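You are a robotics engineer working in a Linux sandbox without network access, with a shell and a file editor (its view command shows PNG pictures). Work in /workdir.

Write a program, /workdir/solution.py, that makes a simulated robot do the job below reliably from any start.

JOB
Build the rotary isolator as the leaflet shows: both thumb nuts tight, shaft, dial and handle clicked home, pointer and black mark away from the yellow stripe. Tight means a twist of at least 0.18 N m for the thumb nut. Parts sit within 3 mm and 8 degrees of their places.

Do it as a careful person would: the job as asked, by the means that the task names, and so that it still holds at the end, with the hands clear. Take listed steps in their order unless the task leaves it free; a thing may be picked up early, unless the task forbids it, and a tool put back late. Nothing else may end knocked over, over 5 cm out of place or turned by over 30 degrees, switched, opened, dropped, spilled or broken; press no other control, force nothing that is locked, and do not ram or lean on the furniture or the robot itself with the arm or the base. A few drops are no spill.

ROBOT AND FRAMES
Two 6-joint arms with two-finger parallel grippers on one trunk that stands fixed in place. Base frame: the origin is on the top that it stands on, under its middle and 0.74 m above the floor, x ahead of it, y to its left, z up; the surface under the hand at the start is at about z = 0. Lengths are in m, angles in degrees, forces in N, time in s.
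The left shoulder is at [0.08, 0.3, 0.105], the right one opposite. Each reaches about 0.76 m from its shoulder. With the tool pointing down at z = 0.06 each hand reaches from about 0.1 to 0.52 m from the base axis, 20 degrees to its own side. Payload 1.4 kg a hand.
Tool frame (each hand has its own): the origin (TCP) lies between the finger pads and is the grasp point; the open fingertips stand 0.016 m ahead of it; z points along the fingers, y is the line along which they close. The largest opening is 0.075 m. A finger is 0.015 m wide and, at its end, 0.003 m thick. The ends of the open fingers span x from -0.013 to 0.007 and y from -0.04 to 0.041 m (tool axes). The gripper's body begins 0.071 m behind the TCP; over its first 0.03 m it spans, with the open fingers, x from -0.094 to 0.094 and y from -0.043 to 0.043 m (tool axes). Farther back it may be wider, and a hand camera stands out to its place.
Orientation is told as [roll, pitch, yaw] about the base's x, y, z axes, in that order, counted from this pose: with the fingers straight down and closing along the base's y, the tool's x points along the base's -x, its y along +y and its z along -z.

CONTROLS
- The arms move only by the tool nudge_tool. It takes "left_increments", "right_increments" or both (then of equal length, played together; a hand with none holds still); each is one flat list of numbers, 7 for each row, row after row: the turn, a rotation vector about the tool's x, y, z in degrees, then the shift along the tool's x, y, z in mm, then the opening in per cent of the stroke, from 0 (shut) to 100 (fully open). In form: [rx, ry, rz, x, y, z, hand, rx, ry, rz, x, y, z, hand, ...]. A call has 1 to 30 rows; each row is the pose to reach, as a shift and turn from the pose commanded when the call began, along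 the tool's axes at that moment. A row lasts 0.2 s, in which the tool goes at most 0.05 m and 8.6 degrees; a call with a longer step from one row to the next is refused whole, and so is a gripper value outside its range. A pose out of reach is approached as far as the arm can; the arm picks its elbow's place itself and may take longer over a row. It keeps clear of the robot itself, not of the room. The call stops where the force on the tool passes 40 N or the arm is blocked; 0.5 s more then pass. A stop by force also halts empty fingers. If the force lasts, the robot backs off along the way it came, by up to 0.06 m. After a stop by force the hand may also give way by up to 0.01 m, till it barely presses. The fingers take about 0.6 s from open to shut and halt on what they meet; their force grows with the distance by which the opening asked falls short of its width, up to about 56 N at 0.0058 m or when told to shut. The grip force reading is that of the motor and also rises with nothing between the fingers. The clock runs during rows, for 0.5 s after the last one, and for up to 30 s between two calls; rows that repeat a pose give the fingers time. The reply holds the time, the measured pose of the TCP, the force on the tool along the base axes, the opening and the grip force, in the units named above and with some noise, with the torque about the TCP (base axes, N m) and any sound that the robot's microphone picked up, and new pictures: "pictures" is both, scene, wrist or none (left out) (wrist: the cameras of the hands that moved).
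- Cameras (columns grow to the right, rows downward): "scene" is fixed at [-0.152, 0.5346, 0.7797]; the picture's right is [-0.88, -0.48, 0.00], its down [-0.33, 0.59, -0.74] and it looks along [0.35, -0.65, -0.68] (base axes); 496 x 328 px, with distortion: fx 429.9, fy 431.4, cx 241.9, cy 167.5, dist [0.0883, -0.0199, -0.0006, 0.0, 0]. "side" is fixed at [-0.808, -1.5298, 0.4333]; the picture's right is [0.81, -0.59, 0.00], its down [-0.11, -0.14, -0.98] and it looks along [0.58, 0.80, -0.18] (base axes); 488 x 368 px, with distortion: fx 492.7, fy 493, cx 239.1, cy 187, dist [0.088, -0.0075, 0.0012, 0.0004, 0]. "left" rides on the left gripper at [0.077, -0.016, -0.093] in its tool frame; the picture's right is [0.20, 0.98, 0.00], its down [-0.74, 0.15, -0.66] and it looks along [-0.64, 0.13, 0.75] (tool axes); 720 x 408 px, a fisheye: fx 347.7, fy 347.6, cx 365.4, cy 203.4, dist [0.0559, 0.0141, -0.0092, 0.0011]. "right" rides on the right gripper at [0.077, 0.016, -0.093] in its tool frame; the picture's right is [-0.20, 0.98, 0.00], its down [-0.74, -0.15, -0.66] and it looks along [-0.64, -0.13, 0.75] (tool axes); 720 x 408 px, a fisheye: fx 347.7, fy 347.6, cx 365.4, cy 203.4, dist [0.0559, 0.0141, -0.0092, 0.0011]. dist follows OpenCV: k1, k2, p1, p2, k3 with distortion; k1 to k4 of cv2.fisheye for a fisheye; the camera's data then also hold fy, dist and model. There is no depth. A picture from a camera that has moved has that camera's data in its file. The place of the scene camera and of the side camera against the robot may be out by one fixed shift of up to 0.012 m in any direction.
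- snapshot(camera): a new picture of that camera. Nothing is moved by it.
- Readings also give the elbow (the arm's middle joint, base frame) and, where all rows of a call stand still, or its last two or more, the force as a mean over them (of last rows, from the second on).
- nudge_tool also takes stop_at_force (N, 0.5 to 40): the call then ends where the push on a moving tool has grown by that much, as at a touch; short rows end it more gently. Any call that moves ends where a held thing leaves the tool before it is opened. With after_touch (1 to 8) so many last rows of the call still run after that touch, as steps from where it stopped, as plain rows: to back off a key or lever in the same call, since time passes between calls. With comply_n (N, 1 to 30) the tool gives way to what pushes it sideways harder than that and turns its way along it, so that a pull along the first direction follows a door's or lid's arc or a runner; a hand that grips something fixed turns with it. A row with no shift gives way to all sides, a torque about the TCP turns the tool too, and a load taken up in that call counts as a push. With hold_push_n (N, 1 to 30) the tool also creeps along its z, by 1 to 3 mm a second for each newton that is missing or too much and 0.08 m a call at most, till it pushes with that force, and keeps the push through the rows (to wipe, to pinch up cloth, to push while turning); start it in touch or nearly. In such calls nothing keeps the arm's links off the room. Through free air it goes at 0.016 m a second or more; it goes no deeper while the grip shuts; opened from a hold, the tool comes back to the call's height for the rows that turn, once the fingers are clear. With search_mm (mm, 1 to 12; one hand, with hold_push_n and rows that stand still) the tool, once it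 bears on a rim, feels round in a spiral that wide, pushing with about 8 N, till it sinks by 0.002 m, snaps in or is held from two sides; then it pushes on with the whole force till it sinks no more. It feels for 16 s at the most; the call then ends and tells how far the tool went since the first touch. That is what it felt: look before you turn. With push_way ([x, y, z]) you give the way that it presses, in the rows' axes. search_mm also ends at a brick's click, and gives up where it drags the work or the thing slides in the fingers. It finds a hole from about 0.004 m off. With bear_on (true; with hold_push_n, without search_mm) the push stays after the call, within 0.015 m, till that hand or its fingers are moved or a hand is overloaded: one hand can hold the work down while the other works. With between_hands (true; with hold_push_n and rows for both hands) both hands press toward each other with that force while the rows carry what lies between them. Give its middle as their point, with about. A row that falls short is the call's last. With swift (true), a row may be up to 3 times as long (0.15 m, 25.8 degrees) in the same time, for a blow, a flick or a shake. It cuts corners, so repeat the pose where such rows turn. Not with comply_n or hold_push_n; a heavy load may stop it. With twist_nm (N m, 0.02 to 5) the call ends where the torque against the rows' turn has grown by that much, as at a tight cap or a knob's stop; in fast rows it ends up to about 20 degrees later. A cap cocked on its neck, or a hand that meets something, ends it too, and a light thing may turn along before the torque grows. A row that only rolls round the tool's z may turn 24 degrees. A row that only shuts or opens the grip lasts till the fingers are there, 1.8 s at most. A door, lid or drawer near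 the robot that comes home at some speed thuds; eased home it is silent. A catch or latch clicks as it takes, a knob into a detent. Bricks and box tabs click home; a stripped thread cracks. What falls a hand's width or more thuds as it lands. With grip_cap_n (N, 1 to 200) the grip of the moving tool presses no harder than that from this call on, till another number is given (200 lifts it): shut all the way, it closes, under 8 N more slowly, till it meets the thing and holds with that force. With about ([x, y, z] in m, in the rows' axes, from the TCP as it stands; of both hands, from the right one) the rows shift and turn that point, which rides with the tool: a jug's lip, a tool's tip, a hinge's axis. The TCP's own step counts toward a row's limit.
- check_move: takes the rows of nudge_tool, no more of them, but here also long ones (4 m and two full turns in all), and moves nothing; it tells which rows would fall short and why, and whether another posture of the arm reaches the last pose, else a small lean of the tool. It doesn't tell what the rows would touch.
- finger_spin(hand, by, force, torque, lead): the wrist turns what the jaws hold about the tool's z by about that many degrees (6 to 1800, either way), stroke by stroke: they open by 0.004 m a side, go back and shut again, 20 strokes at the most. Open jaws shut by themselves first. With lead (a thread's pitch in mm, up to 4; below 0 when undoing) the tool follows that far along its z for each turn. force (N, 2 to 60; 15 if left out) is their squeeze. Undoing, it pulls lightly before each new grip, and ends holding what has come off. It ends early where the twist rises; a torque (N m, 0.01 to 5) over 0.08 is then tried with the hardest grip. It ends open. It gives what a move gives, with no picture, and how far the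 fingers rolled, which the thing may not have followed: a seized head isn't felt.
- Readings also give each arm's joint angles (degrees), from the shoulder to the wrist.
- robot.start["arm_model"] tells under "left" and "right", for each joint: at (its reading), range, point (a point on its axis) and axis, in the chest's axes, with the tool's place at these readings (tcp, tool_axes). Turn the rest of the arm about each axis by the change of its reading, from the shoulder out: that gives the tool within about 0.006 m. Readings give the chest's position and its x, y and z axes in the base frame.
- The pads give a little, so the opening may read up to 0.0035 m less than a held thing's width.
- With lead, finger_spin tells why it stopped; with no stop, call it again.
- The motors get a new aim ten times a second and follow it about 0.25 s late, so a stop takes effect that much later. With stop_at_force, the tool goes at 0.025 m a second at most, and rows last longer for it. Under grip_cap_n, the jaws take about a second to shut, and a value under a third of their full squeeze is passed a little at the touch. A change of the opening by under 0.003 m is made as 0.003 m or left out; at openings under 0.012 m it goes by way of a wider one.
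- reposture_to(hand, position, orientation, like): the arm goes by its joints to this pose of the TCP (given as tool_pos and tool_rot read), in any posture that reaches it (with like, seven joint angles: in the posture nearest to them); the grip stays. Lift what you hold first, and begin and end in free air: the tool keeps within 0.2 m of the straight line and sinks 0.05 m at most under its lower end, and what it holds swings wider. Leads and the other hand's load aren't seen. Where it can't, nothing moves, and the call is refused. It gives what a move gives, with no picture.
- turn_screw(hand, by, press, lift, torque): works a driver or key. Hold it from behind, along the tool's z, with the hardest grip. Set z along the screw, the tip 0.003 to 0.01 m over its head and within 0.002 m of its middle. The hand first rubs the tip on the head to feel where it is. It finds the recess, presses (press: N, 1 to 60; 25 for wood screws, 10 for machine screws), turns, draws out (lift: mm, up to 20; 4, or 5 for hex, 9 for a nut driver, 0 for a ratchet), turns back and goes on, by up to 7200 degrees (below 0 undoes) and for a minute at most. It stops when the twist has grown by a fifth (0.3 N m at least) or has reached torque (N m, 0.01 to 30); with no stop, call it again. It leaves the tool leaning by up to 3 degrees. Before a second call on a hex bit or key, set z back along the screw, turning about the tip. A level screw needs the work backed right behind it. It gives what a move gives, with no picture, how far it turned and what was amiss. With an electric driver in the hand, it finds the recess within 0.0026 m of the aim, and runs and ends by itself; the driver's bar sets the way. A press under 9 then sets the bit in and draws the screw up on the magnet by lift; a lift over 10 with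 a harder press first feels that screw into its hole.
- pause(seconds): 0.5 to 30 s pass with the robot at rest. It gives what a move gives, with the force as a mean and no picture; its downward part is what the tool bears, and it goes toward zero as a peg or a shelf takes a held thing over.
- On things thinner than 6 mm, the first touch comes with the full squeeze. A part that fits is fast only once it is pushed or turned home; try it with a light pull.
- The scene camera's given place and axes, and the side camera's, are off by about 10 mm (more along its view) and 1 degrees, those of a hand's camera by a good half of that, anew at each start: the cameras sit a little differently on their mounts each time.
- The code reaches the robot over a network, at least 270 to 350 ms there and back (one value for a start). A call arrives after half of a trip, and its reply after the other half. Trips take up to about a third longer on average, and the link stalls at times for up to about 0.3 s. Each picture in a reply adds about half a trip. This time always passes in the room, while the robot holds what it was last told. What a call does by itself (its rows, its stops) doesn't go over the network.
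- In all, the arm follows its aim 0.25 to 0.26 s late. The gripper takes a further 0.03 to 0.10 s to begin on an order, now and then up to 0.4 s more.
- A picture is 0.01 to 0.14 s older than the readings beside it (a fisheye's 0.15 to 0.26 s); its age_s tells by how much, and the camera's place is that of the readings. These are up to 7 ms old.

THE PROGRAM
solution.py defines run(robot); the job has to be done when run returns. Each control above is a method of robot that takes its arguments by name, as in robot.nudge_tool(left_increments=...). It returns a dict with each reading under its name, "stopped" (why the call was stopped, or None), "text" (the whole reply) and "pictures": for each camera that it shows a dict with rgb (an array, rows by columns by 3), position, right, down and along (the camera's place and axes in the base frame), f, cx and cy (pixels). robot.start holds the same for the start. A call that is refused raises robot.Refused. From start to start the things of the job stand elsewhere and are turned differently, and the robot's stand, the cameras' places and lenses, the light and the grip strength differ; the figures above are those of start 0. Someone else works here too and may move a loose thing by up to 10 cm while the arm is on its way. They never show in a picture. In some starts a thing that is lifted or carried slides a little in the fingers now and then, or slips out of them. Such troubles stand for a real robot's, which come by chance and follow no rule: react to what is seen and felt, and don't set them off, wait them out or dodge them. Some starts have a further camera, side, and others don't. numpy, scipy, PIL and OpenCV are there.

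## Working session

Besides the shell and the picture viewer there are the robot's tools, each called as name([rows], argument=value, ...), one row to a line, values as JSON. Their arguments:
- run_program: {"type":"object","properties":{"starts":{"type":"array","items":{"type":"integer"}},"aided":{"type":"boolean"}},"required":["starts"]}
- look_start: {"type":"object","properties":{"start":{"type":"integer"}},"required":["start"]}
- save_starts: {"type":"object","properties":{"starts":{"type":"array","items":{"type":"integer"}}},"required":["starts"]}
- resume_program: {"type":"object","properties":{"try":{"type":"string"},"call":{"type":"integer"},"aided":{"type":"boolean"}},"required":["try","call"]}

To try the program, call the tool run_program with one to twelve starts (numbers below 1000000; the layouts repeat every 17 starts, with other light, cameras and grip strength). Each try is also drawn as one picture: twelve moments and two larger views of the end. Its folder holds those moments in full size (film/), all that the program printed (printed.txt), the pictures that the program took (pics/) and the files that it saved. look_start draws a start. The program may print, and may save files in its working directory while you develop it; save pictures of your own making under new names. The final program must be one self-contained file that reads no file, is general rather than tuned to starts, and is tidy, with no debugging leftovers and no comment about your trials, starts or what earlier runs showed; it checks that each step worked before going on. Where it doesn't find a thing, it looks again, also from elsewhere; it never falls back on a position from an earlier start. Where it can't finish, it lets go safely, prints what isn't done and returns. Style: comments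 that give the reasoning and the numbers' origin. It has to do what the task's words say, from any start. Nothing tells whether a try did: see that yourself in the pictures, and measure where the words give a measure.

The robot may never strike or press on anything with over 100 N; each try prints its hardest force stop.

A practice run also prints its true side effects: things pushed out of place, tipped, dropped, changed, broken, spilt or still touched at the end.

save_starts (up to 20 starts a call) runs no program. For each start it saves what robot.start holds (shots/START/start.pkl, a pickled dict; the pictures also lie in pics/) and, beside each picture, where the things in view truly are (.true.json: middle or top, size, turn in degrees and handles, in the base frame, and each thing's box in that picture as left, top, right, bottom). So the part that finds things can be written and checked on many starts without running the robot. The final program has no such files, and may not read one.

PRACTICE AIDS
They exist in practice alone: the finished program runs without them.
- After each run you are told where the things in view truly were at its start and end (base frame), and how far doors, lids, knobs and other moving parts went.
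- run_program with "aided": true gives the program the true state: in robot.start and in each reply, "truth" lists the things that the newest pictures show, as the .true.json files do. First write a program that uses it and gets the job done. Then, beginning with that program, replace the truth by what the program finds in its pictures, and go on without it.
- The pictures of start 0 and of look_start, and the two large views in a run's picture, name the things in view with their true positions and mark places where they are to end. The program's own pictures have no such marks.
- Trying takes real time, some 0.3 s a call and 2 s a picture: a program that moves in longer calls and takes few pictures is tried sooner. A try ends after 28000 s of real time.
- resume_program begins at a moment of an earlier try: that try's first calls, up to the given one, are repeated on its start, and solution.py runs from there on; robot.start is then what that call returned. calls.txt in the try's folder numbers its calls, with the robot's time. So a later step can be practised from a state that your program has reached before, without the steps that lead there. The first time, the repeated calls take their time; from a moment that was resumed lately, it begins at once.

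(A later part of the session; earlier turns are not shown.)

```bash
cd /workdir; cat dev/src/e_world.py
```

```text
# --------------------------------------------------------------------------- what is where

class Belief:
    """A Kalman filter over the arms' errors and the things' poses.  The values stay with their
    owners; a pose is corrected by a twist in its own frame."""

    def __init__(self):
        self.covariance, self.slots = np.zeros((0, 0)), {}

    def add(self, owner, name, spread):
        size = len(self.covariance)
        self.slots[owner, name] = np.arange(size, size + len(spread))
        self.covariance = np.pad(self.covariance, (0, len(spread)))
        self.loosen(owner, name, np.diag(spread ** 2))

    def loosen(self, owner, name, more, keep=1.0):
        """Keep this share of what ties a value down, and add to its uncertainty."""
        slots = self.slots[owner, name]
        self.covariance[slots] *= keep
        self.covariance[:, slots] *= keep
        self.covariance[np.ix_(slots, slots)] += more

    def turn(self, owner, name, by):
        """Tell a pose's uncertainty anew after its frame has been turned."""
        slots, change = self.slots[owner, name], adjoint(invert(by))
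        self.covariance[slots] = change @ self.covariance[slots]
        self.covariance[:, slots] = self.covariance[:, slots] @ change.T

    def rates(self, parts):
        """A measurement's dependence on all values, from its dependence on some."""
        out = np.zeros((6, len(self.covariance)))
        for key, block in parts.items():
            out[:, self.slots[key]] = block
        return out

    def spread_of(self, rates):
        return rates @ self.covariance @ rates.T

    def surprise(self, rates, offset, noise):
        return offset @ np.linalg.solve(self.spread_of(rates) + noise, offset)

    def correct(self, rates, offset, noise):
        gain = np.linalg.solve(self.spread_of(rates) + noise, rates @ self.covariance).T
        self.covariance -= gain @ rates @ self.covariance
        self.covariance = (self.covariance + self.covariance.T) / 2
        change = gain @ offset
        for (owner, name), slots in self.slots.items():
            value = getattr(owner, name)
            if value is not None:
                setattr(owner, name, value + change[slots] if value.ndim == 1 else value @ twist(change[slots]))


class Thing:
    """A part or an obstacle.  Its pose counts from its parent: the table (None), the arm that
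    holds it, or the base that it is built onto.  A thing not found has no pose."""

    def __init__(self, kind, shape, at=None):
        self.kind, self.shape, self.pose = kind, shape, at
        self.parent, self.seen, self.misses, self.tried = None, 0, 0, []
        self.last = np.zeros(3)                 # where it was before it went missing

    @property
    def world(self):
        if self.parent is None:
            return self.pose
        return (self.parent.tool if isinstance(self.parent, Arm) else self.parent.world) @ self.pose

    @property
    def middle(self):
        return place(self.world, self.shape.middle[None])[0]


def upright_spread(at, mm, degrees):
    """Covariance of a pose whose spreads are told along the world's axes."""
    axes = np.kron(np.eye(2), at[:3, :3].T)
    return axes @ np.diag(spreads(mm, degrees) ** 2) @ axes.T


def match(sight, expected, covariance, start=None):
    """Fit a shape whose pose is only roughly known.  Its outline is first slid over the picture,
    at each size and turn that the covariance allows and that would move it by some pixels."""
    start = expected if start is None else start
    points, pixels, _ = sight.outline(start)
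    root = np.linalg.cholesky(covariance)
    moves = np.stack([sight.rates(start, points, pixels, way) @ root for way in np.eye(2)])
    drift = moves.mean(1, keepdims=True)
    _, warps, ways = np.linalg.svd((moves - drift).reshape(-1, 6) / len(pixels) ** 0.5, full_matrices=False)
    counts = np.minimum(warps[:3] // 1.2, (4, 2, 1))
    reach = 3 + 3 * norm(drift).max()
    tries = []
    for amounts in itertools.product(*(np.arange(-n, n + 1) * 2.4 / (n + 0.5) for n in counts)):
        view = start @ twist(root @ (np.array(amounts) @ ways[:3]))
        was, now = (place(v, sight.shape.points[sight.edges]).mean(0) for v in (start, view))
        tries.append(sight.slide(pose(at=was * norm(now) / norm(was) - now) @ view, reach))
    tries.sort(key=lambda t: -t[0])
    return max((Fit(sight, view, expected, 2 * covariance) for _, view in tries[:2]), key=lambda f: f.merit)


PARTS = ["base", "shaft", "brown deck", "black deck", "grey deck", "end plate", "dial", "handle",
         "cam", "cam", "cam", "bridge", "bridge", "bridge", "nut", "nut"]
# By how much a part may be turned about its upright axis and still be the same.
PERIOD = {"shaft": np.pi, "cam": np.pi, "bridge": np.pi, "end plate": np.pi, "nut": np.pi / 6}
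# Turns that leave a part's outline the same, so that only its marks tell them apart.
LIKE_TURNS = {"base": 2, "brown deck": 2, "black deck": 2, "grey deck": 2, "handle": 2, "dial": 4}
# What a search goes by: a part's main paint, the height of that paint and its narrow width.
PAINT = {"base": ("blue", 6, 90), "shaft": ("white", 5, 20), "brown deck": ("brown", 10, 56),
         "black deck": ("black", 10, 56), "grey deck": ("grey", 10, 56), "end plate": ("white", 6, 56),
         "dial": ("orange", 24, 56), "handle": ("red", 15, 38), "cam": ("white", 8, 19),
         "bridge": ("copper", 6, 10), "nut": ("black", 9, 26)}
GOOD_FIT = 0.55                                 # true fits have a merit of 0.6 to 0.95

CELL = 3.0                                      # the chart of the table
CHART = np.stack(np.meshgrid(np.arange(-200, 800, CELL), np.arange(-850, 700, CELL), [0.0]), -1)[:, :, 0]
# The leaflet is an A-frame 420 wide and 265 high that leans back by 193 from its front edge.
LEAFLET = Solids([[(x, y, z) for x in (-210, 210) for y, z in ((0, 0), (193, 0), (193, 265), (180, 265))]])
FINGER_OUTLINE_OPENING = 70.0


class World:
    """What the hand cameras have found out about the things, the table and the arms."""

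    def __init__(self, robot):
        self.arms = [Arm(robot, "right"), Arm(robot, "left")]
        self.things = [Thing(kind, SHAPES[kind]) for kind in PARTS]
        self.base, self.leaflet = self.things[0], None
        self.belief, self.glimpses, self.fences = Belief(), [], np.zeros((0, 3))
        self.table = np.zeros(CHART.shape[:2], bool)
        for arm in self.arms:
            # Readings are 2 to 6 degrees and some millimetres off, the camera 6 mm and half a degree.
            self.belief.add(arm, "errors", np.r_[[2.5 * DEG] * 6, 0.004, 0.004, 0.012, 0.012, spreads(8, 1.2)])
            self.belief.add(arm, "mount", spreads((4.5, 4.5, 7), 0.45))
            self.belief.add(arm, "rest", spreads(*self.REST))
            arm.finger_fits = 0
        for thing in self.things:
            self.belief.add(thing, "pose", spreads(1, 1))

    REST = (1.1, 0.32)                          # mm and degrees that the error model leaves over

    def put(self, thing, parent, at, mm, degrees):
        """Give a thing a new parent and pose, known this well along the parent's axes."""
        thing.parent, thing.pose, thing.misses = parent, at, 0
        self.belief.loosen(thing, "pose", upright_spread(at, mm, degrees), keep=0)

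    def found(self):
        return [t for t in self.things if t.pose is not None]

    def missing(self):
        return [t for t in self.things if t.pose is None]

    # ---- following known things

    def expect(self, arm, thing):
        """A thing's pose in the arm's camera, and how that depends on the filter's values."""
        in_hand = thing.pose if thing.parent is arm else invert(arm.tool) @ thing.world
        view = invert(arm.mount) @ in_hand
        parts = {(thing, "pose"): np.eye(6), (arm, "mount"): -adjoint(invert(view))}
        if thing.parent is not arm:
            parts[arm, "rest"] = -adjoint(invert(in_hand))
            parts[arm, "errors"] = parts[arm, "rest"] @ arm.sensitivity()
        if thing.parent is self.base:
            parts[self.base, "pose"] = adjoint(invert(thing.pose))
        return view, self.belief.rates(parts)

    def cover(self, arm, but=None, grow=0.4):
        """A test of which points of the camera's frame the fingers or other things hide."""
        camera = arm.tool @ arm.mount
        others = [(t.shape, invert(t.world) @ camera) for t in self.found() if t is not but]
        if self.leaflet is not None:
            others.append((LEAFLET, invert(self.leaflet) @ camera))

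        def hidden(points):
            out = fingers_hide(arm.mount[:3, 3], place(arm.mount, points), arm.opening, 1.0)
            rays = points / norm(points)[:, None]
            for shape, into in others:
                middle = (shape.middle - into[:3, 3]) @ into[:3, :3]
                near = np.flatnonzero(~out & (middle @ middle - (rays @ middle) ** 2 < (shape.radius + 2) ** 2))
                if len(near):
                    # Ending the sight lines short keeps things that only touch from hiding each other.
                    ends = points[near] - 4 * grow * rays[near]
                    out[near] = shape.hides(into[:3, 3], place(into, ends), grow)
            return out
        return hidden

    def take_in(self, arm, data):
        """Use a new picture: let the arm's leftover error fade with the way moved, learn the
        camera's mount from the fingers, and correct every known thing in view."""
        picture = Picture(data)
        kept = np.exp(-norm(arm.q - arm.q_looked) / 0.8) * 0.99
        arm.rest, arm.q_looked = twist(untwist(arm.rest) * kept), arm.q
        self.belief.loosen(arm, "rest", np.diag(spreads(*self.REST) ** 2) * (1 - kept ** 2), kept)
        if arm.finger_fits < 2 and arm.opening > FINGER_OUTLINE_OPENING:
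            self.find_mount(arm, picture)
        self.fits = {}
        for thing in sorted(self.found(), key=lambda t: (t.parent is not arm, -t.shape.radius)):
            if thing.parent is arm or not isinstance(thing.parent, Arm):
                self.follow(arm, picture, thing)
        return picture

    def find_mount(self, arm, picture):
        view = invert(arm.mount)
        rates = self.belief.rates({(arm, "mount"): -adjoint(arm.mount)})
        sight = Sight(picture, FingerOutline(arm.opening), view, lambda p: np.zeros(len(p), bool))
        fit = match(sight, view, self.belief.spread_of(rates))
        self.log("fingers", arm.side, fit)
        if fit.edge_merit > 0.5:
            self.belief.correct(rates, fit.offset, fit.noise)
            arm.finger_fits += 1

    def follow(self, arm, picture, thing):
        view, rates = self.expect(arm, thing)
        middle = place(view, thing.shape.middle[None])[0]
        if norm(middle) > 520 or middle[2] < 0:
            return
        sight = Sight(picture, thing.shape, view, self.cover(arm, thing))
        if len(sight.edges) < 25 or sight.share < (0.2 if thing.parent or thing is self.base else 0.55):
            return
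        doubt = self.belief.spread_of(rates) + np.diag(spreads(0.2, 0.3) ** 2)
        fit = match(sight, view, doubt)
        turn = self.better_turn(thing, fit)
        if turn:
            thing.pose = thing.pose @ shift(yaw=turn)
            self.belief.turn(thing, "pose", shift(yaw=turn))
            view, rates = self.expect(arm, thing)
            fit = Fit(sight, fit.view @ shift(yaw=turn), view, 2 * self.belief.spread_of(rates))
        surprise = self.belief.surprise(rates, fit.offset, fit.noise) if fit.merit else np.inf
        self.log(thing.kind, arm.side, fit, surprise, sight.share)
        # Parts in the fingers or on the base lie in shadow, where their edges are fainter.
        if fit.merit > GOOD_FIT + (0 if thing.parent else 0.06) and fit.edge_merit > 0.45 and surprise < 45:
            self.belief.correct(rates, fit.offset, fit.noise)
            self.fits[thing], thing.misses = fit, 0
            thing.seen += 1
        elif sight.share > 0.6 and np.trace(doubt[:3, :3]) < 12 ** 2:
            thing.misses += 1

    @staticmethod
    def better_turn(thing, fit):
        """The turn of a loose part, if any, at which its marks fit clearly better."""
        count = LIKE_TURNS.get(thing.kind, 1)
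        if thing.parent is not None or count == 1 or fit.edge_merit < 0.45:
            return 0
        merits = []
        for k in range(count):
            view = fit.view @ shift(yaw=k * 2 * np.pi / count)
            sight = Sight(fit.sight.picture, thing.shape, view, fit.sight.hidden)
            edges, _, marks = sight.merits(view, np.zeros((1, 2), int))
            merits.append(edges[0] + marks[0] if sight.shows_marks else np.nan)
        if np.isnan(merits[0]) or np.nanmax(merits) < merits[0] + 0.2:
            return 0
        return np.nanargmax(merits) * 2 * np.pi / count

    def refind(self, arm, picture, thing, mm, degrees):
        """Try a thing that a picture did not confirm once more, as if it had shifted this far."""
        if thing not in self.fits:
            before = self.belief.covariance.copy()
            self.belief.loosen(thing, "pose", np.diag(spreads(mm, degrees) ** 2))
            self.follow(arm, picture, thing)
            if thing not in self.fits:
                self.belief.covariance = before
        return thing in self.fits

    # ---- finding things

    def charted(self, arm, camera, z=0.0):
        """Pixels of the chart's cells at this height, and which of them the camera has in view."""
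        points = place(invert(camera), CHART + [0, 0, z])
        pixels, reach = arm.lens.project(points), norm(points)
        return pixels, arm.lens.shows(pixels) & (reach < 650) & (camera[2, 3] > 0.42 * reach)

    def finger_mask(self, arm):
        mask = np.zeros(arm.lens.size[::-1], np.uint8)
        for corners, side in itertools.product(FINGER.corner_sets, (1, -1)):
            points = place(invert(arm.mount), (corners + [0, arm.opening / 2, 0]) * [1, side, 1])
            cv2.fillConvexPoly(mask, cv2.convexHull(arm.lens.project(points).astype(np.int32)), 1)
        return cv2.dilate(mask, np.ones((13, 13)))

    def leads(self, arm, picture, kind):
        """Places on the table where a patch of the kind's paint lies, ringed by bare table."""
        paint, height, width = PAINT[kind]
        pixels, shown = self.charted(arm, arm.tool @ arm.mount, height)
        shown &= sample(self.finger_mask(arm), pixels, cv2.INTER_NEAREST) == 0
        likeness = picture.likeness(paint)
        if kind == "base":
            likeness = np.maximum(likeness, 0.6 * picture.likeness("black"))
        patch = cv2.GaussianBlur(sample(likeness.astype(np.float32), pixels) * shown, (0, 0), 0.33 * width / CELL)
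        bare = np.where(shown, sample(picture.table.astype(np.float32), pixels), np.float32(0.5))
        size = np.ptp(SHAPES[kind].corners[:, :2], axis=0).max() / CELL
        ring = cv2.GaussianBlur(bare, (0, 0), size)
        merit = patch * np.minimum(ring / 0.55, 1) ** 2
        shown &= norm(CHART - (arm.tool @ arm.mount)[:3, 3]) < 520
        rows, columns = np.nonzero((merit == cv2.dilate(merit, np.ones((int(size), int(size))))) & (merit > 0.2) & shown)
        spots = CHART[rows, columns][np.argsort(-merit[rows, columns])]
        taken = [t for t in self.found() if not isinstance(t.parent, Arm)]
        for shape, at in [(t.shape, t.world) for t in taken] + [(LEAFLET, self.leaflet)]:
            if at is not None:
                spots = spots[shape.distance(place(invert(at), spots + [0, 0, 3])) > 6]
        return spots[:6]

    @staticmethod
    def ringed(fit):
        """Whether bare table shows round a part, as it does not round a drawing on the leaflet."""
        picture, shape = fit.sight.picture, fit.sight.shape
        ring = place(fit.view, shape.ring[~shape.hides(invert(fit.view)[:3, 3], shape.ring, 1.5)])
        pixels = picture.lens.project(ring[~fit.sight.hidden(ring)])
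        columns, rows = pixels[picture.lens.shows(pixels)].astype(int).T
        return picture.table[rows, columns].sum() > 0.5 * len(rows)

    def try_at(self, arm, picture, thing, spot):
        """Best fit of a thing standing about at the spot, at any turn; returns fit and pose."""
        into, hidden = invert(arm.tool @ arm.mount), self.cover(arm, thing)
        period, step = PERIOD.get(thing.kind, 2 * np.pi), 12 * DEG if thing.shape.radius > 35 else 15 * DEG
        reach = (6 + 0.3 * thing.shape.radius) * arm.lens.focal[0] / norm(place(into, spot[None])[0])
        tries = []
        for yaw in np.arange(0, period - 1e-6, step):
            at = shift(*spot[:2], yaw=yaw)
            sight = Sight(picture, thing.shape, into @ at, hidden, most=200)
            if sight.share > 0.6 and len(sight.edges) > 20:
                tries.append((*sight.slide(into @ at, reach), at))
        results = []
        for merit, view, at in sorted(tries, key=lambda t: -t[0])[:3]:
            if merit > 0.3:
                foot = (invert(into) @ view)[:3, 3]
                at[:2, 3] = (foot - (foot - invert(into)[:3, 3]) * foot[2] / (foot[2] - invert(into)[2, 3]))[:2]
                self.put(thing, None, at, (4, 4, 0.15), (0.1, 0.1, 7))
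                view, rates = self.expect(arm, thing)
                sight = Sight(picture, thing.shape, view, hidden)
                if len(sight.edges) > 20:
                    # The lead came from this very picture, so only size and tilt are in doubt.
                    sure = self.belief.spread_of(rates)
                    across = np.c_[np.cross(view[:3, :3].T @ view[:3, 3] / norm(view[:3, 3]), np.eye(3)), np.zeros((3, 3))]
                    sure -= sure @ across.T @ np.linalg.solve(across @ sure @ across.T + 16 * np.eye(3), across @ sure)
                    results.append((match(sight, view, sure), at))
        thing.pose = None
        return max(results, key=lambda r: r[0].merit, default=(None, None))

    def search(self, arm, picture):
        """Look in a picture for the things that are missing."""
        kinds = list(dict.fromkeys(t.kind for t in self.missing()))
        for kind in kinds:
            for spot in self.leads(arm, picture, kind):
                thing = next((t for t in self.missing() if t.kind == kind), None)
                if thing is None:
                    break
                fit, at = self.try_at(arm, picture, thing, spot)
                if fit is None:
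                    continue
                self.log("new " + kind, arm.side, fit, spot=spot)
                if fit.merit > GOOD_FIT + 0.1 and fit.edge_merit > 0.66 and fit.sight.share > 0.6 and self.ringed(fit):
                    self.put(thing, None, at, (60, 60, 0.15), (0.1, 0.1, 30))
                    self.belief.correct(self.expect(arm, thing)[1], fit.offset, fit.noise)
                    self.fits[thing], thing.seen = fit, 1

    def glimpse(self, arm, picture, anew=True):
        """Chart a picture's bare table; while the calibration is young, all earlier ones anew."""
        clear = self.finger_mask(arm) == 0
        self.glimpses.append((arm, arm.q, (clear * (1 + picture.table)).astype(np.uint8)))
        if anew:
            self.table, self.viewed = np.zeros((2,) + CHART.shape[:2], bool)
        for arm, q, mask in self.glimpses[0 if anew else -1:]:
            pixels, shown = self.charted(arm, arm.tool_at(q) @ invert(arm.rest) @ arm.mount)
            state = sample(mask, pixels, cv2.INTER_NEAREST) * shown
            self.viewed |= state > 0
            self.table |= cv2.morphologyEx((state == 2).astype(np.uint8), cv2.MORPH_OPEN, np.ones((9, 9))) > 0
        # The table is convex and the arms stand on it.  Beyond its edges walls and cupboards may
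        # rise, so the edges are fences, except those behind the robot.
        hull = ConvexHull(np.vstack([CHART[self.table], [a.shoulder for a in self.arms]])[:, :2])
        self.fences = hull.equations[hull.equations[:, 0] > -0.35]
        self.on_table = (CHART[::2, ::2, :2] @ hull.equations[:, :2].T + hull.equations[:, 2]).max(2) < -15

    def find_leaflet(self):
        """The leaflet is a 420 mm front edge with bare table before it and none behind."""
        covered = (self.viewed & ~self.table)[::2, ::2] & self.on_table
        chart = covered.astype(np.float32) - self.table[::2, ::2]
        x, y = np.meshgrid(*[np.arange(-45, 46) * 2 * CELL] * 2)
        best = (0.0,)
        for yaw in np.arange(-180, 180, 2) * DEG:
            u, v = x * np.cos(yaw) + y * np.sin(yaw), y * np.cos(yaw) - x * np.sin(yaw)
            behind = (np.abs(u) < 210) & (v > 0) & (v < 70)
            before = (np.abs(u) < 250) & (v < 0) & (v > -40)
            beside = (np.abs(u) > 210) & (np.abs(u) < 260) & (v > 0) & (v < 25)
            template = (behind / behind.sum() - (before | beside) / (before | beside).sum()).astype(np.float32)
            merit = cv2.filter2D(chart, -1, template, borderType=cv2.BORDER_CONSTANT)
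            row, column = np.unravel_index(merit.argmax(), merit.shape)
            best = max(best, (merit[row, column], *CHART[2 * row, 2 * column, :2], yaw))
        self.log("leaflet", None, None, best)
        if best[0] > 1.1:                       # 2 is a perfect match, and 1 one side of it
            self.leaflet = shift(best[1], best[2], yaw=best[3])

    def log(self, *a, **k):
        pass
```

```bash
cd /workdir; cat dev/src/f_moves.py
```

```text
# --------------------------------------------------------------------------- moving about

FAR = 30.0                                      # gaps beyond this are not worked out
LINK_RADIUS = 48.0
SPOTS = CHART[::12, ::12].reshape(-1, 3)
# The robot's own fixtures: the camera pole at the origin, and each arm's plate and column.
FIXTURES = Solids([np.vstack([raised(oval(105, sides=8), 0, 60), raised(oval(70, x=-60, sides=8), 450)])]
                  + [raised(outline + [60, y], foot, top) for y in (-300, 300) for outline, foot, top in
                     ((rect(72, 200), 0, 5), (oval(80, sides=8), 0, 70), (oval(104, sides=8), 70, 135))])


class Trouble(Exception):
    """A step did not work; the state of things has been noted, so it can be tried anew."""


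class Mover(World):
    """Plans and makes moves that keep clear of everything known."""

    def __init__(self, robot):
        super().__init__(robot)
        self.robot, self.surveyed = robot, False
        self.random = np.random.default_rng(0)
        # Postures with the hand up and its camera looking down, to choose views and detours from.
        low, high = np.array([[-125, -50, 40, -20, 30, -115], [125, 60, 150, 85, 150, 115]]) * DEG
        for arm in self.arms:
            q = self.random.uniform(low, high, (100000, 6))
            tool = arm.tool_at(q)
            camera = tool @ arm.mount
            arm.park = arm.home
            arm.postures = q[(camera[:, 2, 2] < -0.72) & (camera[:, 2, 3] < 370) & (tool[:, 2, 3] > 110)]
        for arm in self.arms:
            self.glimpse(arm, self.take_in(arm, robot.start["pictures"][arm.side]))

    def other(self, arm):
        return self.arms[arm is self.arms[0]]

    @staticmethod
    def links(arm, q):
        """Points along upper arm, forearm and wrist."""
        pivots = place(arm.foot, arm.chain(arm.true_joints(q))[1])
        share = np.array([0.25, 0.5, 0.75, 1.0])[:, None]
        return np.concatenate([pivots[..., i, None, :] * (1 - share) + pivots[..., i + 1, None, :] * share
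                               for i in range(1, 5)], -2)

    @staticmethod
    def hand_gap(in_hand, shape, opening):
        """Gap between the gripper and a shape at each of these poses in the tool's frame."""
        gap = np.full(len(in_hand), FAR)
        near = hand_distance(place(in_hand, shape.middle[None])[:, 0], opening) < shape.radius + FAR
        if near.any():
            tips = hand_points(opening)
            tips = tips[tips[:, 2] > -12]
            gap[near] = np.minimum(hand_distance(place(in_hand[near], shape.hull_points), opening).min(1),
                                   shape.distance(place(invert(in_hand[near]), tips)).min(1))
        return np.minimum(gap, FAR)

    @staticmethod
    def part_gap(poses, shape, other):
        """Gap between a shape at each of these poses in another's frame, and that other."""
        gap = np.full(len(poses), FAR)
        near = other.distance(place(poses, shape.middle[None])[:, 0]) < shape.radius + FAR
        if near.any():
            gap[near] = np.minimum(other.distance(place(poses[near], shape.hull_points)).min(1),
                                   shape.distance(place(invert(poses[near]), other.hull_points)).min(1))
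        return np.minimum(gap, FAR)

    @staticmethod
    def own_gap(arm, q, opening):
        """Gap of a hand to the robot's fixtures and to its own shoulder.  The robot's check of
        moves keeps the camera 55 mm from the upper arm's axis, and the palm 80 mm from the front
        of the shoulder; it goes by the readings."""
        gripper = hand_points(opening)
        gripper, true = gripper[gripper[:, 0] < 10][::3], arm.tool_at(q)
        tool, pivots, _ = arm.chain(q)
        points = place(tool, np.vstack([arm.mount[:3, 3], gripper])) - pivots[:, 1:2]
        bone = pivots[:, 2:3] - pivots[:, 1:2]
        off = norm(points - bone * np.clip((points * bone).sum(-1, keepdims=True) / norm(bone[0]) ** 2, 0, 1))
        front = arm.shoulder + (pivots[:, 1] - pivots[:, 0]) * [2.2, 2.2, 0] + 112 * UP
        return np.min([off[:, 0] - 52, off[:, 1:].min(1) - 35,
                       norm(place(tool, np.array([[-37.0, 0, -66]]))[:, 0] - front) - 76,
                       FIXTURES.distance(place(true, gripper)).min(1) - 3,
                       FIXTURES.distance((true @ arm.mount)[:, :3, 3]) - 18], axis=0)

    def room_gap(self, arm, q, opening, load=None, parked=False):
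        """Gap of the arm to the robot, and to the leaflet and the fences less 10 mm for what the
        chart may be off.  The other arm counts as it stands, or as parked."""
        tools, gaps = arm.tool_at(q), [self.own_gap(arm, q, opening)]
        hand, links = place(tools, hand_points(opening)[::3]), self.links(arm, q)
        if load is not None:
            part = place(tools @ load[1], load[0].hull_points[::6])
            gaps.append(FIXTURES.distance(part + 2 * UP).min(1))
            hand = np.concatenate([hand, part], 1)
        other = self.other(arm)
        stands = other.park if parked else other.q
        theirs = cKDTree(np.vstack([self.links(other, stands), place(other.tool_at(stands), hand_points(STROKE)[::3])]))
        gaps += [theirs.query(hand[:, ::4])[0].min(1) - LINK_RADIUS - 10, theirs.query(links)[0].min(1) - 2 * LINK_RADIUS - 10]
        for points, radius in ((hand, 10), (links, LINK_RADIUS + 10)):
            gaps.append(-(points[..., :2] @ self.fences[:, :2].T + self.fences[:, 2]).max((1, 2)) - radius)
            if self.leaflet is not None:
                gaps.append(LEAFLET.distance(place(invert(self.leaflet), points)).min(1) - radius)
        if not self.surveyed:
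            # Until the table is known, stay over the height of any part and near the shoulder.
            gaps += [hand[..., 2].min(1) - 115, 370 - norm(hand[..., :2] - arm.shoulder[:2]).max(1)]
        return np.min(gaps, axis=0)

    def things_gap(self, tools, opening, ignore=(), load=None):
        """Gap of the gripper, and of its load (shape, pose in hand), to the things."""
        gap = np.full(len(tools), FAR)
        for thing in self.found():
            if thing not in ignore and not isinstance(thing.parent, Arm):
                at = thing.world
                gap = np.minimum(gap, self.hand_gap(invert(tools) @ at, thing.shape, opening))
                if load is not None:
                    gap = np.minimum(gap, self.part_gap(invert(at) @ tools @ load[1], load[0], thing.shape))
        return gap

    def gap(self, arm, q):
        """Gap of the arm as it is, with what it holds, to everything."""
        load = arm.held and (arm.held.shape, arm.held.pose)
        tools, lowest = arm.tool_at(q), hand_points(arm.opening)
        if load:
            lowest = np.vstack([lowest, place(load[1], load[0].corners)])
        return np.min([self.room_gap(arm, q, arm.opening, load), self.things_gap(tools, arm.opening, (), load),
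                       place(tools, lowest)[..., 2].min(1)], axis=0)

    def route(self, arm, goal, start=None, margin=14.0):
        """Corners of a free way to a posture, or None.  It goes straight in the joints if it
        can, else back along the fingers, across and in, else round by some raised posture."""
        start = arm.q if start is None else start
        ends = np.array([start, goal])
        end_gaps, end_places = self.gap(arm, ends), arm.tool_at(ends)[:, :3, 3]
        known = {}

        def free(a, b):
            key = a.tobytes() + b.tobytes()
            if key not in known:
                q = arm.between(a, b, pace=0.4)
                # Near either end the way may be as narrow as it is there.
                away = norm(arm.tool_at(q)[:, None, :3, 3] - end_places)
                needed = np.minimum((end_gaps - 1.5 + 0.1 * np.maximum(away - 30, 0)).min(1), margin)
                known[key] = all((self.gap(arm, q[k::3]) >= needed[k::3]).all() for k in range(min(3, len(q))))
            return known[key]

        def raised_by(q, height):
            goal = shift(z=max(height - 55, 0)) @ arm.tool_at(q) @ shift(z=-min(height, 55))
            return arm.solve(goal, q, turn_weight=20.0)[0] if height else q

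        heights = (0, 25, 55, 90, 130)
        outs, ins = ([raised_by(q, h) for h in heights] for q in ends)
        pairs = sorted(itertools.product(range(len(heights)), repeat=2), key=sum)
        ways = [[outs[i], ins[j]] for i, j in pairs]
        detours = arm.postures[np.argsort(norm(arm.postures - start) + norm(arm.postures - goal))[:300]]
        detours = detours[self.gap(arm, detours) > margin][::3][:25]
        ways += [[outs[i], via, ins[j]] for i, j in ((1, 1), (3, 1), (1, 3), (3, 3), (0, 0)) for via in detours]
        refusals = 0
        for way in ways:
            corners = [start] + way + [goal]
            corners = [start] + [b for a, b in zip(corners, corners[1:]) if a is not b and norm(a - b) > 0]
            if refusals < 12 and all(free(a, b) for a, b in zip(corners, corners[1:])):
                if self.allowed(arm, corners):
                    return corners
                refusals += 1
        return None

    def accepts(self, arm, goal):
        """Whether the robot would let the tool go to this pose, coming from well outside."""
        q = arm.solve(goal)[0]
        outside = [np.r_[p[0], arm.home[1:5], p[5]] for p in (arm.q, q)]
        outside[1][0] = np.clip(q[0], -50 * DEG, 50 * DEG)
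        return not self.near_robot(arm, q[None]) or self.allowed(arm, [arm.q, *outside, q], "another posture")

    @staticmethod
    def near_robot(arm, q):
        hand = place(arm.tool_at(q), BODY_POINTS)
        return min(norm(hand[..., :2] - spot).min() for spot in (arm.shoulder[:2], np.zeros(2))) < 125

    def allowed(self, arm, corners, or_else="every row"):
        """Whether the robot's own check passes the way; it is asked only near the robot."""
        q = np.vstack([arm.between(a, b) for a, b in zip(corners, corners[1:])] or corners)
        if not self.near_robot(arm, q):
            return True
        rows = arm.rows(arm.chain(q[::-(len(q) // 30 + 1)][::-1])[0])
        try:
            reply = self.robot.check_move(**{f"{arm.side}_increments": rows.round(3).ravel().tolist()})
        except self.robot.Refused:
            return True
        self.log("check", None, None, reply["text"][:200])
        return "every row is in reach" in reply["text"] or or_else in reply["text"]

    def follow_route(self, arm, corners, look=False, **options):
        """Go along the corners, resting a row at each so that the lagging arm does not cut it."""
        legs = [arm.between(a, b) for a, b in zip(corners, corners[1:])] or [corners[0][None]]
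        path = np.vstack([np.vstack([leg, leg[-1:]]) for leg in legs])
        return self.step(arm, path, look=look, **options)

    def step(self, arm, path, look=False, still=0, **options):
        """Run a path, with a picture at its end if asked; that has to wait for the arm to rest."""
        if not arm.play(path, max(still, 2 * look), look, **options):
            raise Trouble(f"the {arm.side} arm was stopped: {arm.reply['stopped']}")
        if look:
            return self.take_in(arm, arm.reply["pictures"][arm.side])

    def look(self, arm):
        return self.step(arm, arm.q[None], look=True)

    def rest(self, arm):
        """Park an arm out of the other's way."""
        if norm(arm.q - arm.park) > 3 * DEG:
            corners = self.route(arm, arm.park)
            if corners:
                self.follow_route(arm, corners)

    def choose_park(self, arm):
        """A raised posture on the arm's own side, well clear of everything."""
        choice = np.vstack([arm.home, arm.postures])
        hand = place(arm.tool_at(choice), BODY_POINTS)
        aside = (hand[..., 1] * np.sign(arm.shoulder[1])).min(1) > 210
        choice = choice[aside & (norm(hand[..., :2] - arm.shoulder[:2]).min(1) > 130)]
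        arm.park = choice[np.argmax(np.minimum(self.gap(arm, choice), 28) - norm(choice - arm.home))]

    def view(self, arm, spots, worth, farthest=460.0):
        """Take a picture from the posture that shows most of what the spots are worth.
        Returns it and which spots it shows."""
        tools = arm.tool_at(arm.postures)
        cameras = tools @ arm.mount
        points = place(invert(cameras), spots)
        reach = norm(points)
        shown = (arm.lens.shows(arm.lens.project(points), 45) & (reach < farthest)
                 & (cameras[:, 2:3, 3] > 0.62 * reach))
        mask = cv2.dilate(self.finger_mask(arm), np.ones((41, 41)))
        shown &= sample(mask, arm.lens.project(points), cv2.INTER_NEAREST) == 0
        merit = (shown * (1.3 - 0.6 * reach / farthest)) @ worth * (1 - 0.05 * norm(arm.postures - arm.q))
        order = np.argsort(-merit)
        for group in np.array_split(order, 10):
            group = group[(merit[group] > 0) & (self.gap(arm, arm.postures[group]) > 18)]
            for i in group[:3]:
                corners = self.route(arm, arm.postures[i])
                if corners:
                    return self.follow_route(arm, corners, look=True), shown[i]
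        return None, None

    def survey(self, wanted, worth, arms, pictures):
        """Look over the table until `wanted()` holds, each time at what is worth most of the
        SPOTS; their worth falls as they are seen."""
        nearer = np.argmin([norm(SPOTS - arm.shoulder) for arm in self.arms], axis=0)
        own = {arm: nearer == i for i, arm in enumerate(self.arms)}
        arm = arms[0]
        for _ in range(pictures):
            if wanted():
                break
            beyond = (SPOTS[:, :2] @ self.fences[:, :2].T + self.fences[:, 2]).max(1) > 100
            arm = max(arms, key=lambda a: (worth * ~beyond)[own[a]].sum() * (2 if a is arm else 1))
            if self.surveyed:
                self.rest(self.other(arm))
            keep = worth > 0.01 * worth.max()
            picture, shown = self.view(arm, SPOTS[keep], (worth * np.where(beyond, 0.3, 1))[keep])
            if picture is None:
                worth[own[arm]] *= 0.3
                continue
            worth[np.flatnonzero(keep)[shown]] *= 0.12
            self.drop_doubtful()
            self.search(arm, picture)
            self.glimpse(arm, picture, anew=not self.surveyed)
        return wanted()

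    def within_reach(self):
        """Worth of the SPOTS for a search of the whole table."""
        reach = np.min([norm(SPOTS - arm.shoulder) for arm in self.arms], axis=0)
        return np.clip((620 - reach) / 150, 0, 1) * np.clip((SPOTS[:, 0] + 80) / 160, 0, 1)

    def explore(self):
        """Find the leaflet and the parts.  One arm goes first: the other stays where it is until
        the leaflet, which may stand right beside it, is on the chart."""
        worth = self.within_reach()
        for pictures in (6, 2, 2):
            self.survey(lambda: False, worth, self.arms[:1], pictures)
            self.find_leaflet()
            if self.leaflet is not None:
                break
        self.survey(lambda: False, worth, self.arms[::-1], 3)
        self.survey(lambda: not self.missing() and all(t.seen > 1 for t in self.things if t.shape.radius > 40),
                    worth, self.arms[::-1], 10)
        self.find_leaflet()
        self.surveyed = True
        for arm in self.arms:
            self.choose_park(arm)

    def look_for(self, wanted, around):
        """Search round a place, then everywhere."""
        near = np.exp(-0.5 * (norm(SPOTS - around * [1, 1, 0]) / 80) ** 2)
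        return self.survey(wanted, near, self.arms, 4) or self.survey(wanted, self.within_reach(), self.arms, 12)

    def drop_doubtful(self, misses=2):
        """A loose thing that pictures fail to show where it should be is missing again."""
        for thing in self.found():
            if thing.parent is None and thing.misses >= min(misses, thing.seen):
                thing.last, thing.pose = thing.pose[:3, 3], None
```

```bash
cd /workdir; cat dev/src/g_hands.py
```

```text
# --------------------------------------------------------------------------- picking and placing

PAD_POINTS = np.array([(x, 0, z) for x in np.linspace(-7, 6.5, 10) for z in np.linspace(-8, TIP_Z + 0.5, 25)])
SPARE = 16.0                                    # how much wider than a part the fingers come down
LET_GO = 4.5                                    # and how much wider they leave it


class Grip:
    """A way to hold a part: `held` is the tool's pose in the part's frame.  The camera's side of
    the hand faces `heading`, and the hand leans to that side by `lean`.  The pads cover the part
    from height `low` to `high`, with the middle of what they cover at `x`.  The hand comes to
    the pose `tool`; if that is `askew` or `aside`, the closing fingers turn and push the part."""

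    def __init__(self, x, heading, lean, width, low, high, cost, askew=0, aside=0):
        turned = pose((np.pi, 0, 0)) @ pose((0, -lean * DEG, 0))
        pad = place(turned, PAD_POINTS)
        lift = low - pad[:, 2].min()
        middle = pad[pad[:, 2] + lift < high, 0].mean()
        self.held = shift(x, yaw=heading * DEG) @ shift(-middle, 0, lift) @ turned
        self.tool = shift(x, yaw=(heading + askew) * DEG) @ shift(-middle, aside, lift) @ turned
        self.width, self.low, self.rough = width, low, bool(askew or aside)
        self.opening = STROKE if self.rough else min(width + SPARE, STROKE)
        self.cost = cost + abs(lean) / 25 + abs(askew) / 20 + abs(aside) / 4
        self.key = (x, heading, lean, askew, aside)


def grips(headings, width, low, high, x=0.0, cost=0.0, leans=(0, 10, 20, 30, 45, -10, -20, -30), askew=(0,), aside=(0,)):
    return [Grip(x, heading, lean, width, low, high, cost, *more)
            for heading, lean, *more in itertools.product(headings, leans, askew, aside)]


# A deck is taken by an end block, since its floor is thin, and best with its length toward the
# camera.  The fingertips stay 3.5 mm or more over whatever the part rests on.  The steep leans
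# are for parts that lie very near a shoulder or very far from it.
DECK_GRIPS = [g for s in (1, -1) for g in grips([90 + 90 * s], 56, 5, 16, 37 * s)
              + grips([90 - 90 * s], 56, 5, 16, 37 * s, cost=3)]
GRIPS = {
    "shaft": grips((0, 90, 180, 270), 7.6, 32, 94, leans=(0, 10, 20, 30, -10, -20)),
    "brown deck": DECK_GRIPS, "black deck": DECK_GRIPS, "grey deck": DECK_GRIPS,
    "end plate": grips((0, 180), 56, 3.5, 13) + [g for x in (-15, 15) for g in grips((0, 180), 56, 3.5, 13, x, 1.5)],
    "cam": grips((90, 270), 19, 3.5, 11) + grips((0, 180), 26, 3.5, 11, cost=0.5),
    "bridge": grips((90, 270), 36, 3.6, 8.9) + grips((90, 270), 36, 3.6, 8.9, leans=(25, 35, 40))
    + grips((0, 180), 8.9, 3.5, 8.9),
    "nut": grips(range(0, 360, 30), 25.2, 3.8, 13, leans=(0, 15, 30, 45, -15, -30)),
    "dial": grips((0, 90, 180, 270), 56, 13, 24),
    "handle": grips((90, 270), 12, 15, 29) + grips((45, 90, 135, 225, 270, 315), 38, 3.5, 12, cost=2)
    + grips((0, 180), 38, 3.5, 12, cost=1),
}


def rough_grips(kind):
    """Further grips that do for bringing a part out of a corner."""
    def ways(headings, width, low, high, xs=(0,), askew=(0,), aside=(0,)):
        return [g for x in xs for g in grips(headings, width, low, high, x, 2, (-35, -25, 0, 25, 42), askew, aside)]

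    if kind == "shaft":
        found = ways((0, 90, 180, 270), 7.6, 32, 94, askew=(-30, -15, 15, 30))
    elif kind == "cam":
        found = [g for h in range(0, 360, 20) for g in ways([h], norm(np.array([26 * np.cos(h * DEG), 19 * np.sin(h * DEG)])),
                                                            3.5, 11, aside=(-14, 0, 14))]
    elif kind == "bridge":
        found = ways((0, 180), 8.9, 3.5, 8.9, (-11, 0, 11), range(-60, 61, 20), (-12, 0, 12)) + ways((90, 270), 36, 3.6, 8.9)
    elif kind == "nut":
        found = ways(range(0, 360, 30), 25.2, 3.8, 13, aside=(-14, 0, 14))
    elif kind == "handle":
        found = ways(range(0, 360, 20), 38, 3.5, 12, aside=(-11, 0, 11))
    elif kind == "dial":
        found = ways((0, 90, 180, 270), 56, 13, 24, (-15, 0, 15), (-15, 0, 15))
    else:
        found = ways((0, 180), 56, *((3.5, 5) if kind == "end plate" else (5, 16)), (-39, 39), (-15, 0, 15))
    return [g for g in found if hand_distance(place(invert(g.tool), SHAPES[kind].hull_points), g.opening).min() > 2.5]


class Handler(Mover):
    """Takes parts from the table and sets them down."""

    def descents(self, arm, tools, rise, opening, needed, ignore=(), load=None, upright=False):
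        """Cost of coming from `rise` away onto each of the tool poses, along the fingers or else
        `upright`, with at least the `needed` gap to the things; infinite where that can't be done."""
        cost = np.zeros(len(tools))
        rise, opening = np.broadcast_arrays(rise, opening, cost)[:2]
        q, back = arm.solve(tools)[0], rise[:, None] * (UP if upright else -tools[:, :3, 2])
        for share in (0, 1, 0.15, 0.4, 0.7):
            for width in np.unique(opening[np.isfinite(cost)]):
                i = np.flatnonzero(np.isfinite(cost) & (opening == width))
                at = pose(at=share * back[i]) @ tools[i]
                there, reached = arm.solve(at, q[i])
                # Leave the joints some play, for a closer look will shift the pose a little.
                play = np.minimum(there - arm.low, arm.high - there).min(1) / DEG
                cost[i[~reached | (play < 1)]] = np.inf
                keep = np.isfinite(cost[i])
                if keep.any():
                    i, at, there, play = i[keep], at[keep], there[keep], play[keep]
                    room = self.room_gap(arm, there, width, load, parked=True)
                    near = self.things_gap(at, width, ignore, load) - needed
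                    floor = place(at, BODY_POINTS)[..., 2].min(1) - 8
                    worst = np.minimum(np.minimum(room, near), floor)
                    cost[i] += np.where(worst < 0, np.inf, 0.6 / (1 + np.abs(worst) / 2) + 0.6 / play
                                        + 1 / (1 + (room / 6) ** 2))
        return cost

    @staticmethod
    def rise_for(thing, grip):
        return thing.shape.top - grip.low + 22

    def grip_costs(self, arm, thing, places, choice, loaded=False):
        """Cost of each grip (columns) on the thing if it stood at each of the places (rows)."""
        tools = (places[:, None] @ np.array([g.held if loaded else g.tool for g in choice])).reshape(-1, 4, 4)
        rise, opening, own = np.tile([(self.rise_for(thing, g), g.opening, g.cost) for g in choice], (len(places), 1)).T
        return (self.descents(arm, tools, rise, opening, 3.0, [thing]) + own).reshape(len(places), -1)

    def best_grips(self, arm, thing, choice, added=0.0, count=1):
        """The cheapest grips on a thing where it lies that the robot's own check passes, each
        with its cost.  Grips that have failed on this thing cost more."""
        costs = self.grip_costs(arm, thing, thing.world[None], choice)[0] + added
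        costs += [2.5 * thing.tried.count((arm.side, g.key)) for g in choice]
        ranked = [(costs[i], choice[i]) for i in np.argsort(costs)[:60] if costs[i] < np.inf]
        return list(itertools.islice(((cost, g) for cost, g in ranked if all(
            self.accepts(arm, thing.world @ g.tool @ shift(z=-back)) for back in (0, self.rise_for(thing, g)))), count))

    def travel(self, arm, goal, **options):
        """Go by a free route to a pose of the tool, and take a picture there."""
        self.rest(self.other(arm))
        q, reached = arm.solve(goal)
        corners = self.route(arm, q) if reached else None
        if corners is None:
            raise Trouble(f"the {arm.side} arm finds no free way")
        return self.follow_route(arm, corners, look=True, **options)

    def slide(self, arm, goal, step=8.0, **options):
        """Go straight to a pose of the tool, by `step` a row."""
        path = arm.line(goal, step)
        if path is None:
            raise Trouble(f"the {arm.side} arm is at the end of its reach")
        return self.step(arm, path, **options)

    def settle(self, arm, goal, points, within, tries=4):
        """Work off what friction leaves of a move, till these points of the tool's frame are
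        sideways within so many millimetres of where they are at the goal."""
        for attempt in range(tries + 1):
            off = norm((place(arm.tool, points) - place(goal, points)) * [1, 1, 0.4]).max()
            self.log("settle", None, None, off, untwist(invert(goal) @ arm.tool) * [1, 1, 1, 57, 57, 57])
            if off < within or attempt == tries:
                return off
            self.step(arm, arm.between(arm.q, arm.eased(arm.solve(goal, arm.q)[0]), pace=0.2), still=1)

    def lose(self, thing):
        """Note that a thing is not where it was thought to be."""
        for arm in self.arms:
            if arm.held is thing:
                arm.held, thing.pose = None, thing.world
        thing.last, thing.parent, thing.pose = thing.pose[:3, 3], None, None

    def confirm(self, arm, picture, thing):
        """Make sure of a loose thing in a picture from just above it."""
        if not self.refind(arm, picture, thing, (6, 6, 0), (0, 0, 10)):
            self.lose(thing)
            raise Trouble(f"the {thing.kind} is no longer where it was seen")

    def pick(self, arm, thing, grip):
        """Take a part from the table, coming and going along the fingers."""
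        rise, planned = self.rise_for(thing, grip), thing.world
        tips = np.array([[0, s * grip.width / 2, TIP_Z] for s in (1, -1)])

        def goal(back=0.0):
            return thing.world @ grip.tool @ shift(z=-back)

        thing.tried.append((arm.side, grip.key))
        self.confirm(arm, self.travel(arm, goal(rise), opening=grip.opening), thing)
        change = untwist(invert(planned) @ thing.world)
        if norm(change[:3]) > 8 or norm(change[3:]) > 8 * DEG:
            raise Trouble(f"the {thing.kind} lies otherwise than it was thought to")
        # Half way down the picture is sharper, and the fingers still stand over the part.
        self.slide(arm, goal(rise - 16), still=1)
        self.settle(arm, goal(rise - 16), tips, 1.5, tries=1)
        self.confirm(arm, self.look(arm), thing)
        self.slide(arm, goal(1.0), step=6.0, still=1)
        self.settle(arm, goal(), tips, 0.7, tries=3)
        self.step(arm, arm.q[None], still=5, opening=0.0)
        self.log("shut", None, None, arm.opening, arm.reply[f"{arm.side}_grip_force"])
        if not grip.width - 4.5 < arm.opening < grip.width + 2.5:
            self.step(arm, arm.q[None], still=4, opening=grip.opening)
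            self.slide(arm, goal(rise))
            raise Trouble(f"the fingers did not close on the {thing.kind} as they should")
        # The closing fingers centre the part and turn it square to them.
        off = untwist(invert(arm.tool) @ thing.world @ grip.tool)
        self.put(thing, arm, twist(off * [1, 0, 1, 0, 1, 0]) @ invert(grip.held), (0.7, 0.4, 0.7), (0.7, 1.0, 1.5))
        if grip.rough:
            self.belief.loosen(thing, "pose", np.diag(spreads((3, 3, 0), (0, 0, 12)) ** 2))
        arm.held, arm.width, thing.tried = thing, arm.opening, []
        self.check_load(arm, self.slide(arm, arm.tool @ shift(z=-max(rise - 10, 26)), look=True))

    def check_load(self, arm, picture):
        """Make sure that a part is still in the fingers, where it may slide and swivel."""
        thing = arm.held
        if arm.opening < arm.width - 3:
            self.lose(thing)
            raise Trouble(f"the {thing.kind} slipped out of the fingers")
        if thing not in self.fits:
            self.belief.loosen(thing, "pose", upright_spread(thing.pose, (3, 0.4, 3), (1.5, 8, 3)))
            self.follow(arm, picture, thing)
        self.log("held", None, None, untwist(thing.pose) * [1, 1, 1, 57.3, 57.3, 57.3])
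        if thing not in self.fits:
            raise Trouble(f"the {thing.kind} can't be made out in the fingers")

    def let_go(self, arm, away, parent, at, mm, degrees):
        """Open a little, note where the part stays, and go straight away; returns a picture."""
        thing, arm.held = arm.held, None
        self.put(thing, parent, at, mm, degrees)
        self.step(arm, arm.q[None], still=3, opening=arm.width + 1.5 + LET_GO)
        return self.slide(arm, pose(at=away) @ arm.tool, look=True)

    def sink(self, arm, goal, step):
        """Lower a part straight to a pose of the tool, or till it bears on something.  Friction
        may leave the arm short with no force on it; it is then aimed lower."""
        path = arm.line(goal, step)
        if path is None:
            raise Trouble(f"the {arm.side} arm is at the end of its reach")
        for lower in (1.5, 3, 4.5, None):
            ran = arm.play(path, still=1, pressing=True, stop_at_force=14)
            self.log("sink", None, None, arm.tool[:3, 3] - goal[:3, 3], arm.force, str(arm.reply["stopped"])[:20])
            if not (ran and lower) or arm.force[2] > 5 or arm.tool[2, 3] < goal[2, 3] + 1:
                return
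            path = arm.solve(shift(z=-lower) @ goal, arm.q)[0][None]

    def set_down(self, arm, at):
        thing = arm.held

        def goal(back):
            return at @ invert(thing.pose) @ shift(z=-back)

        self.check_load(arm, self.travel(arm, goal(24)))
        self.slide(arm, goal(5), step=5.0, still=1)
        self.settle(arm, goal(5), place(thing.pose, thing.shape.corners), 1.5, tries=2)
        self.sink(arm, goal(-1), 1.5)
        stands, away = shift(*thing.world[:2, 3], yaw=yaw_of(thing.world)), -(thing.shape.top + 20) * arm.tool[:3, 2]
        self.confirm(arm, self.let_go(arm, away, None, stands, (2, 2, 0.15), (0.1, 0.1, 3)), thing)

    def free_places(self, thing, count=500):
        """Poses on the bare table with room for the fingers round the thing."""
        cells = CHART[self.table]
        reach = np.min([norm(cells - a.shoulder) for a in self.arms], axis=0)
        cells = cells[(reach < 480) & (reach > 170) & (norm(cells) > 160)]
        places = pose(np.outer(self.random.uniform(-np.pi, np.pi, count), UP), self.random.choice(cells, count))
        corners = place(places, thing.shape.ring)
        room = np.minimum(FIXTURES.distance(corners + UP).min(1),
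                          -(corners[..., :2] @ self.fences[:, :2].T + self.fences[:, 2]).max((1, 2)))
        if self.leaflet is not None:
            room = np.minimum(room, LEAFLET.distance(place(invert(self.leaflet), corners + UP)).min(1))
        for other in self.found():
            if other is not thing:
                room = np.minimum(room, self.part_gap(invert(other.world) @ places, thing.shape, other.shape))
        return places[room > 22]

    def move_over(self, thing, taker, wanted):
        """Bring a part to a place where the taker gets it by one of the `wanted` grips (with
        their costs), or failing that nearer to the base."""
        places = self.free_places(thing)
        after = 50 + norm(places[:, :3, 3] - self.base.world[:3, 3]) / 10
        after = np.minimum(after, (self.grip_costs(taker, thing, places, list(wanted)) + list(wanted.values())).min(1))
        after += norm(places[:, :3, 3] - thing.world[:3, 3]) / 400
        places, after = places[np.argsort(after)], np.sort(after)
        if thing.parent is None:
            options = []
            for choice in (GRIPS[thing.kind], rough_grips(thing.kind)):
                if min((o[0] for o in options), default=np.inf) > 6:
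                    options += [(cost, arm, g) for arm in self.arms for cost, g in self.best_grips(arm, thing, choice, count=5)]
        else:
            grip = Grip(0, 0, 0, thing.parent.width + 1.5, 0, 99, 0)
            grip.held = invert(thing.pose)
            options = [(0.0, thing.parent, grip)]
        best = (np.inf,)
        for cost, arm, grip in sorted(options, key=lambda o: o[0]):
            if len(places) and cost + after[0] < best[0]:
                total = cost + after + self.grip_costs(arm, thing, places, [grip], loaded=True)[:, 0]
                if total.min() < best[0]:
                    best = total.min(), arm, grip, places[total.argmin()]
        if best[0] == np.inf:
            raise Trouble(f"no hand can get at the {thing.kind}")
        _, arm, grip, at = best
        self.log("move", None, None, thing.kind, arm.side, grip.key, best[0], at[:2, 3], yaw_of(at) / DEG)
        if arm.held is not thing:
            self.pick(arm, thing, grip)
        self.set_down(arm, at)
```

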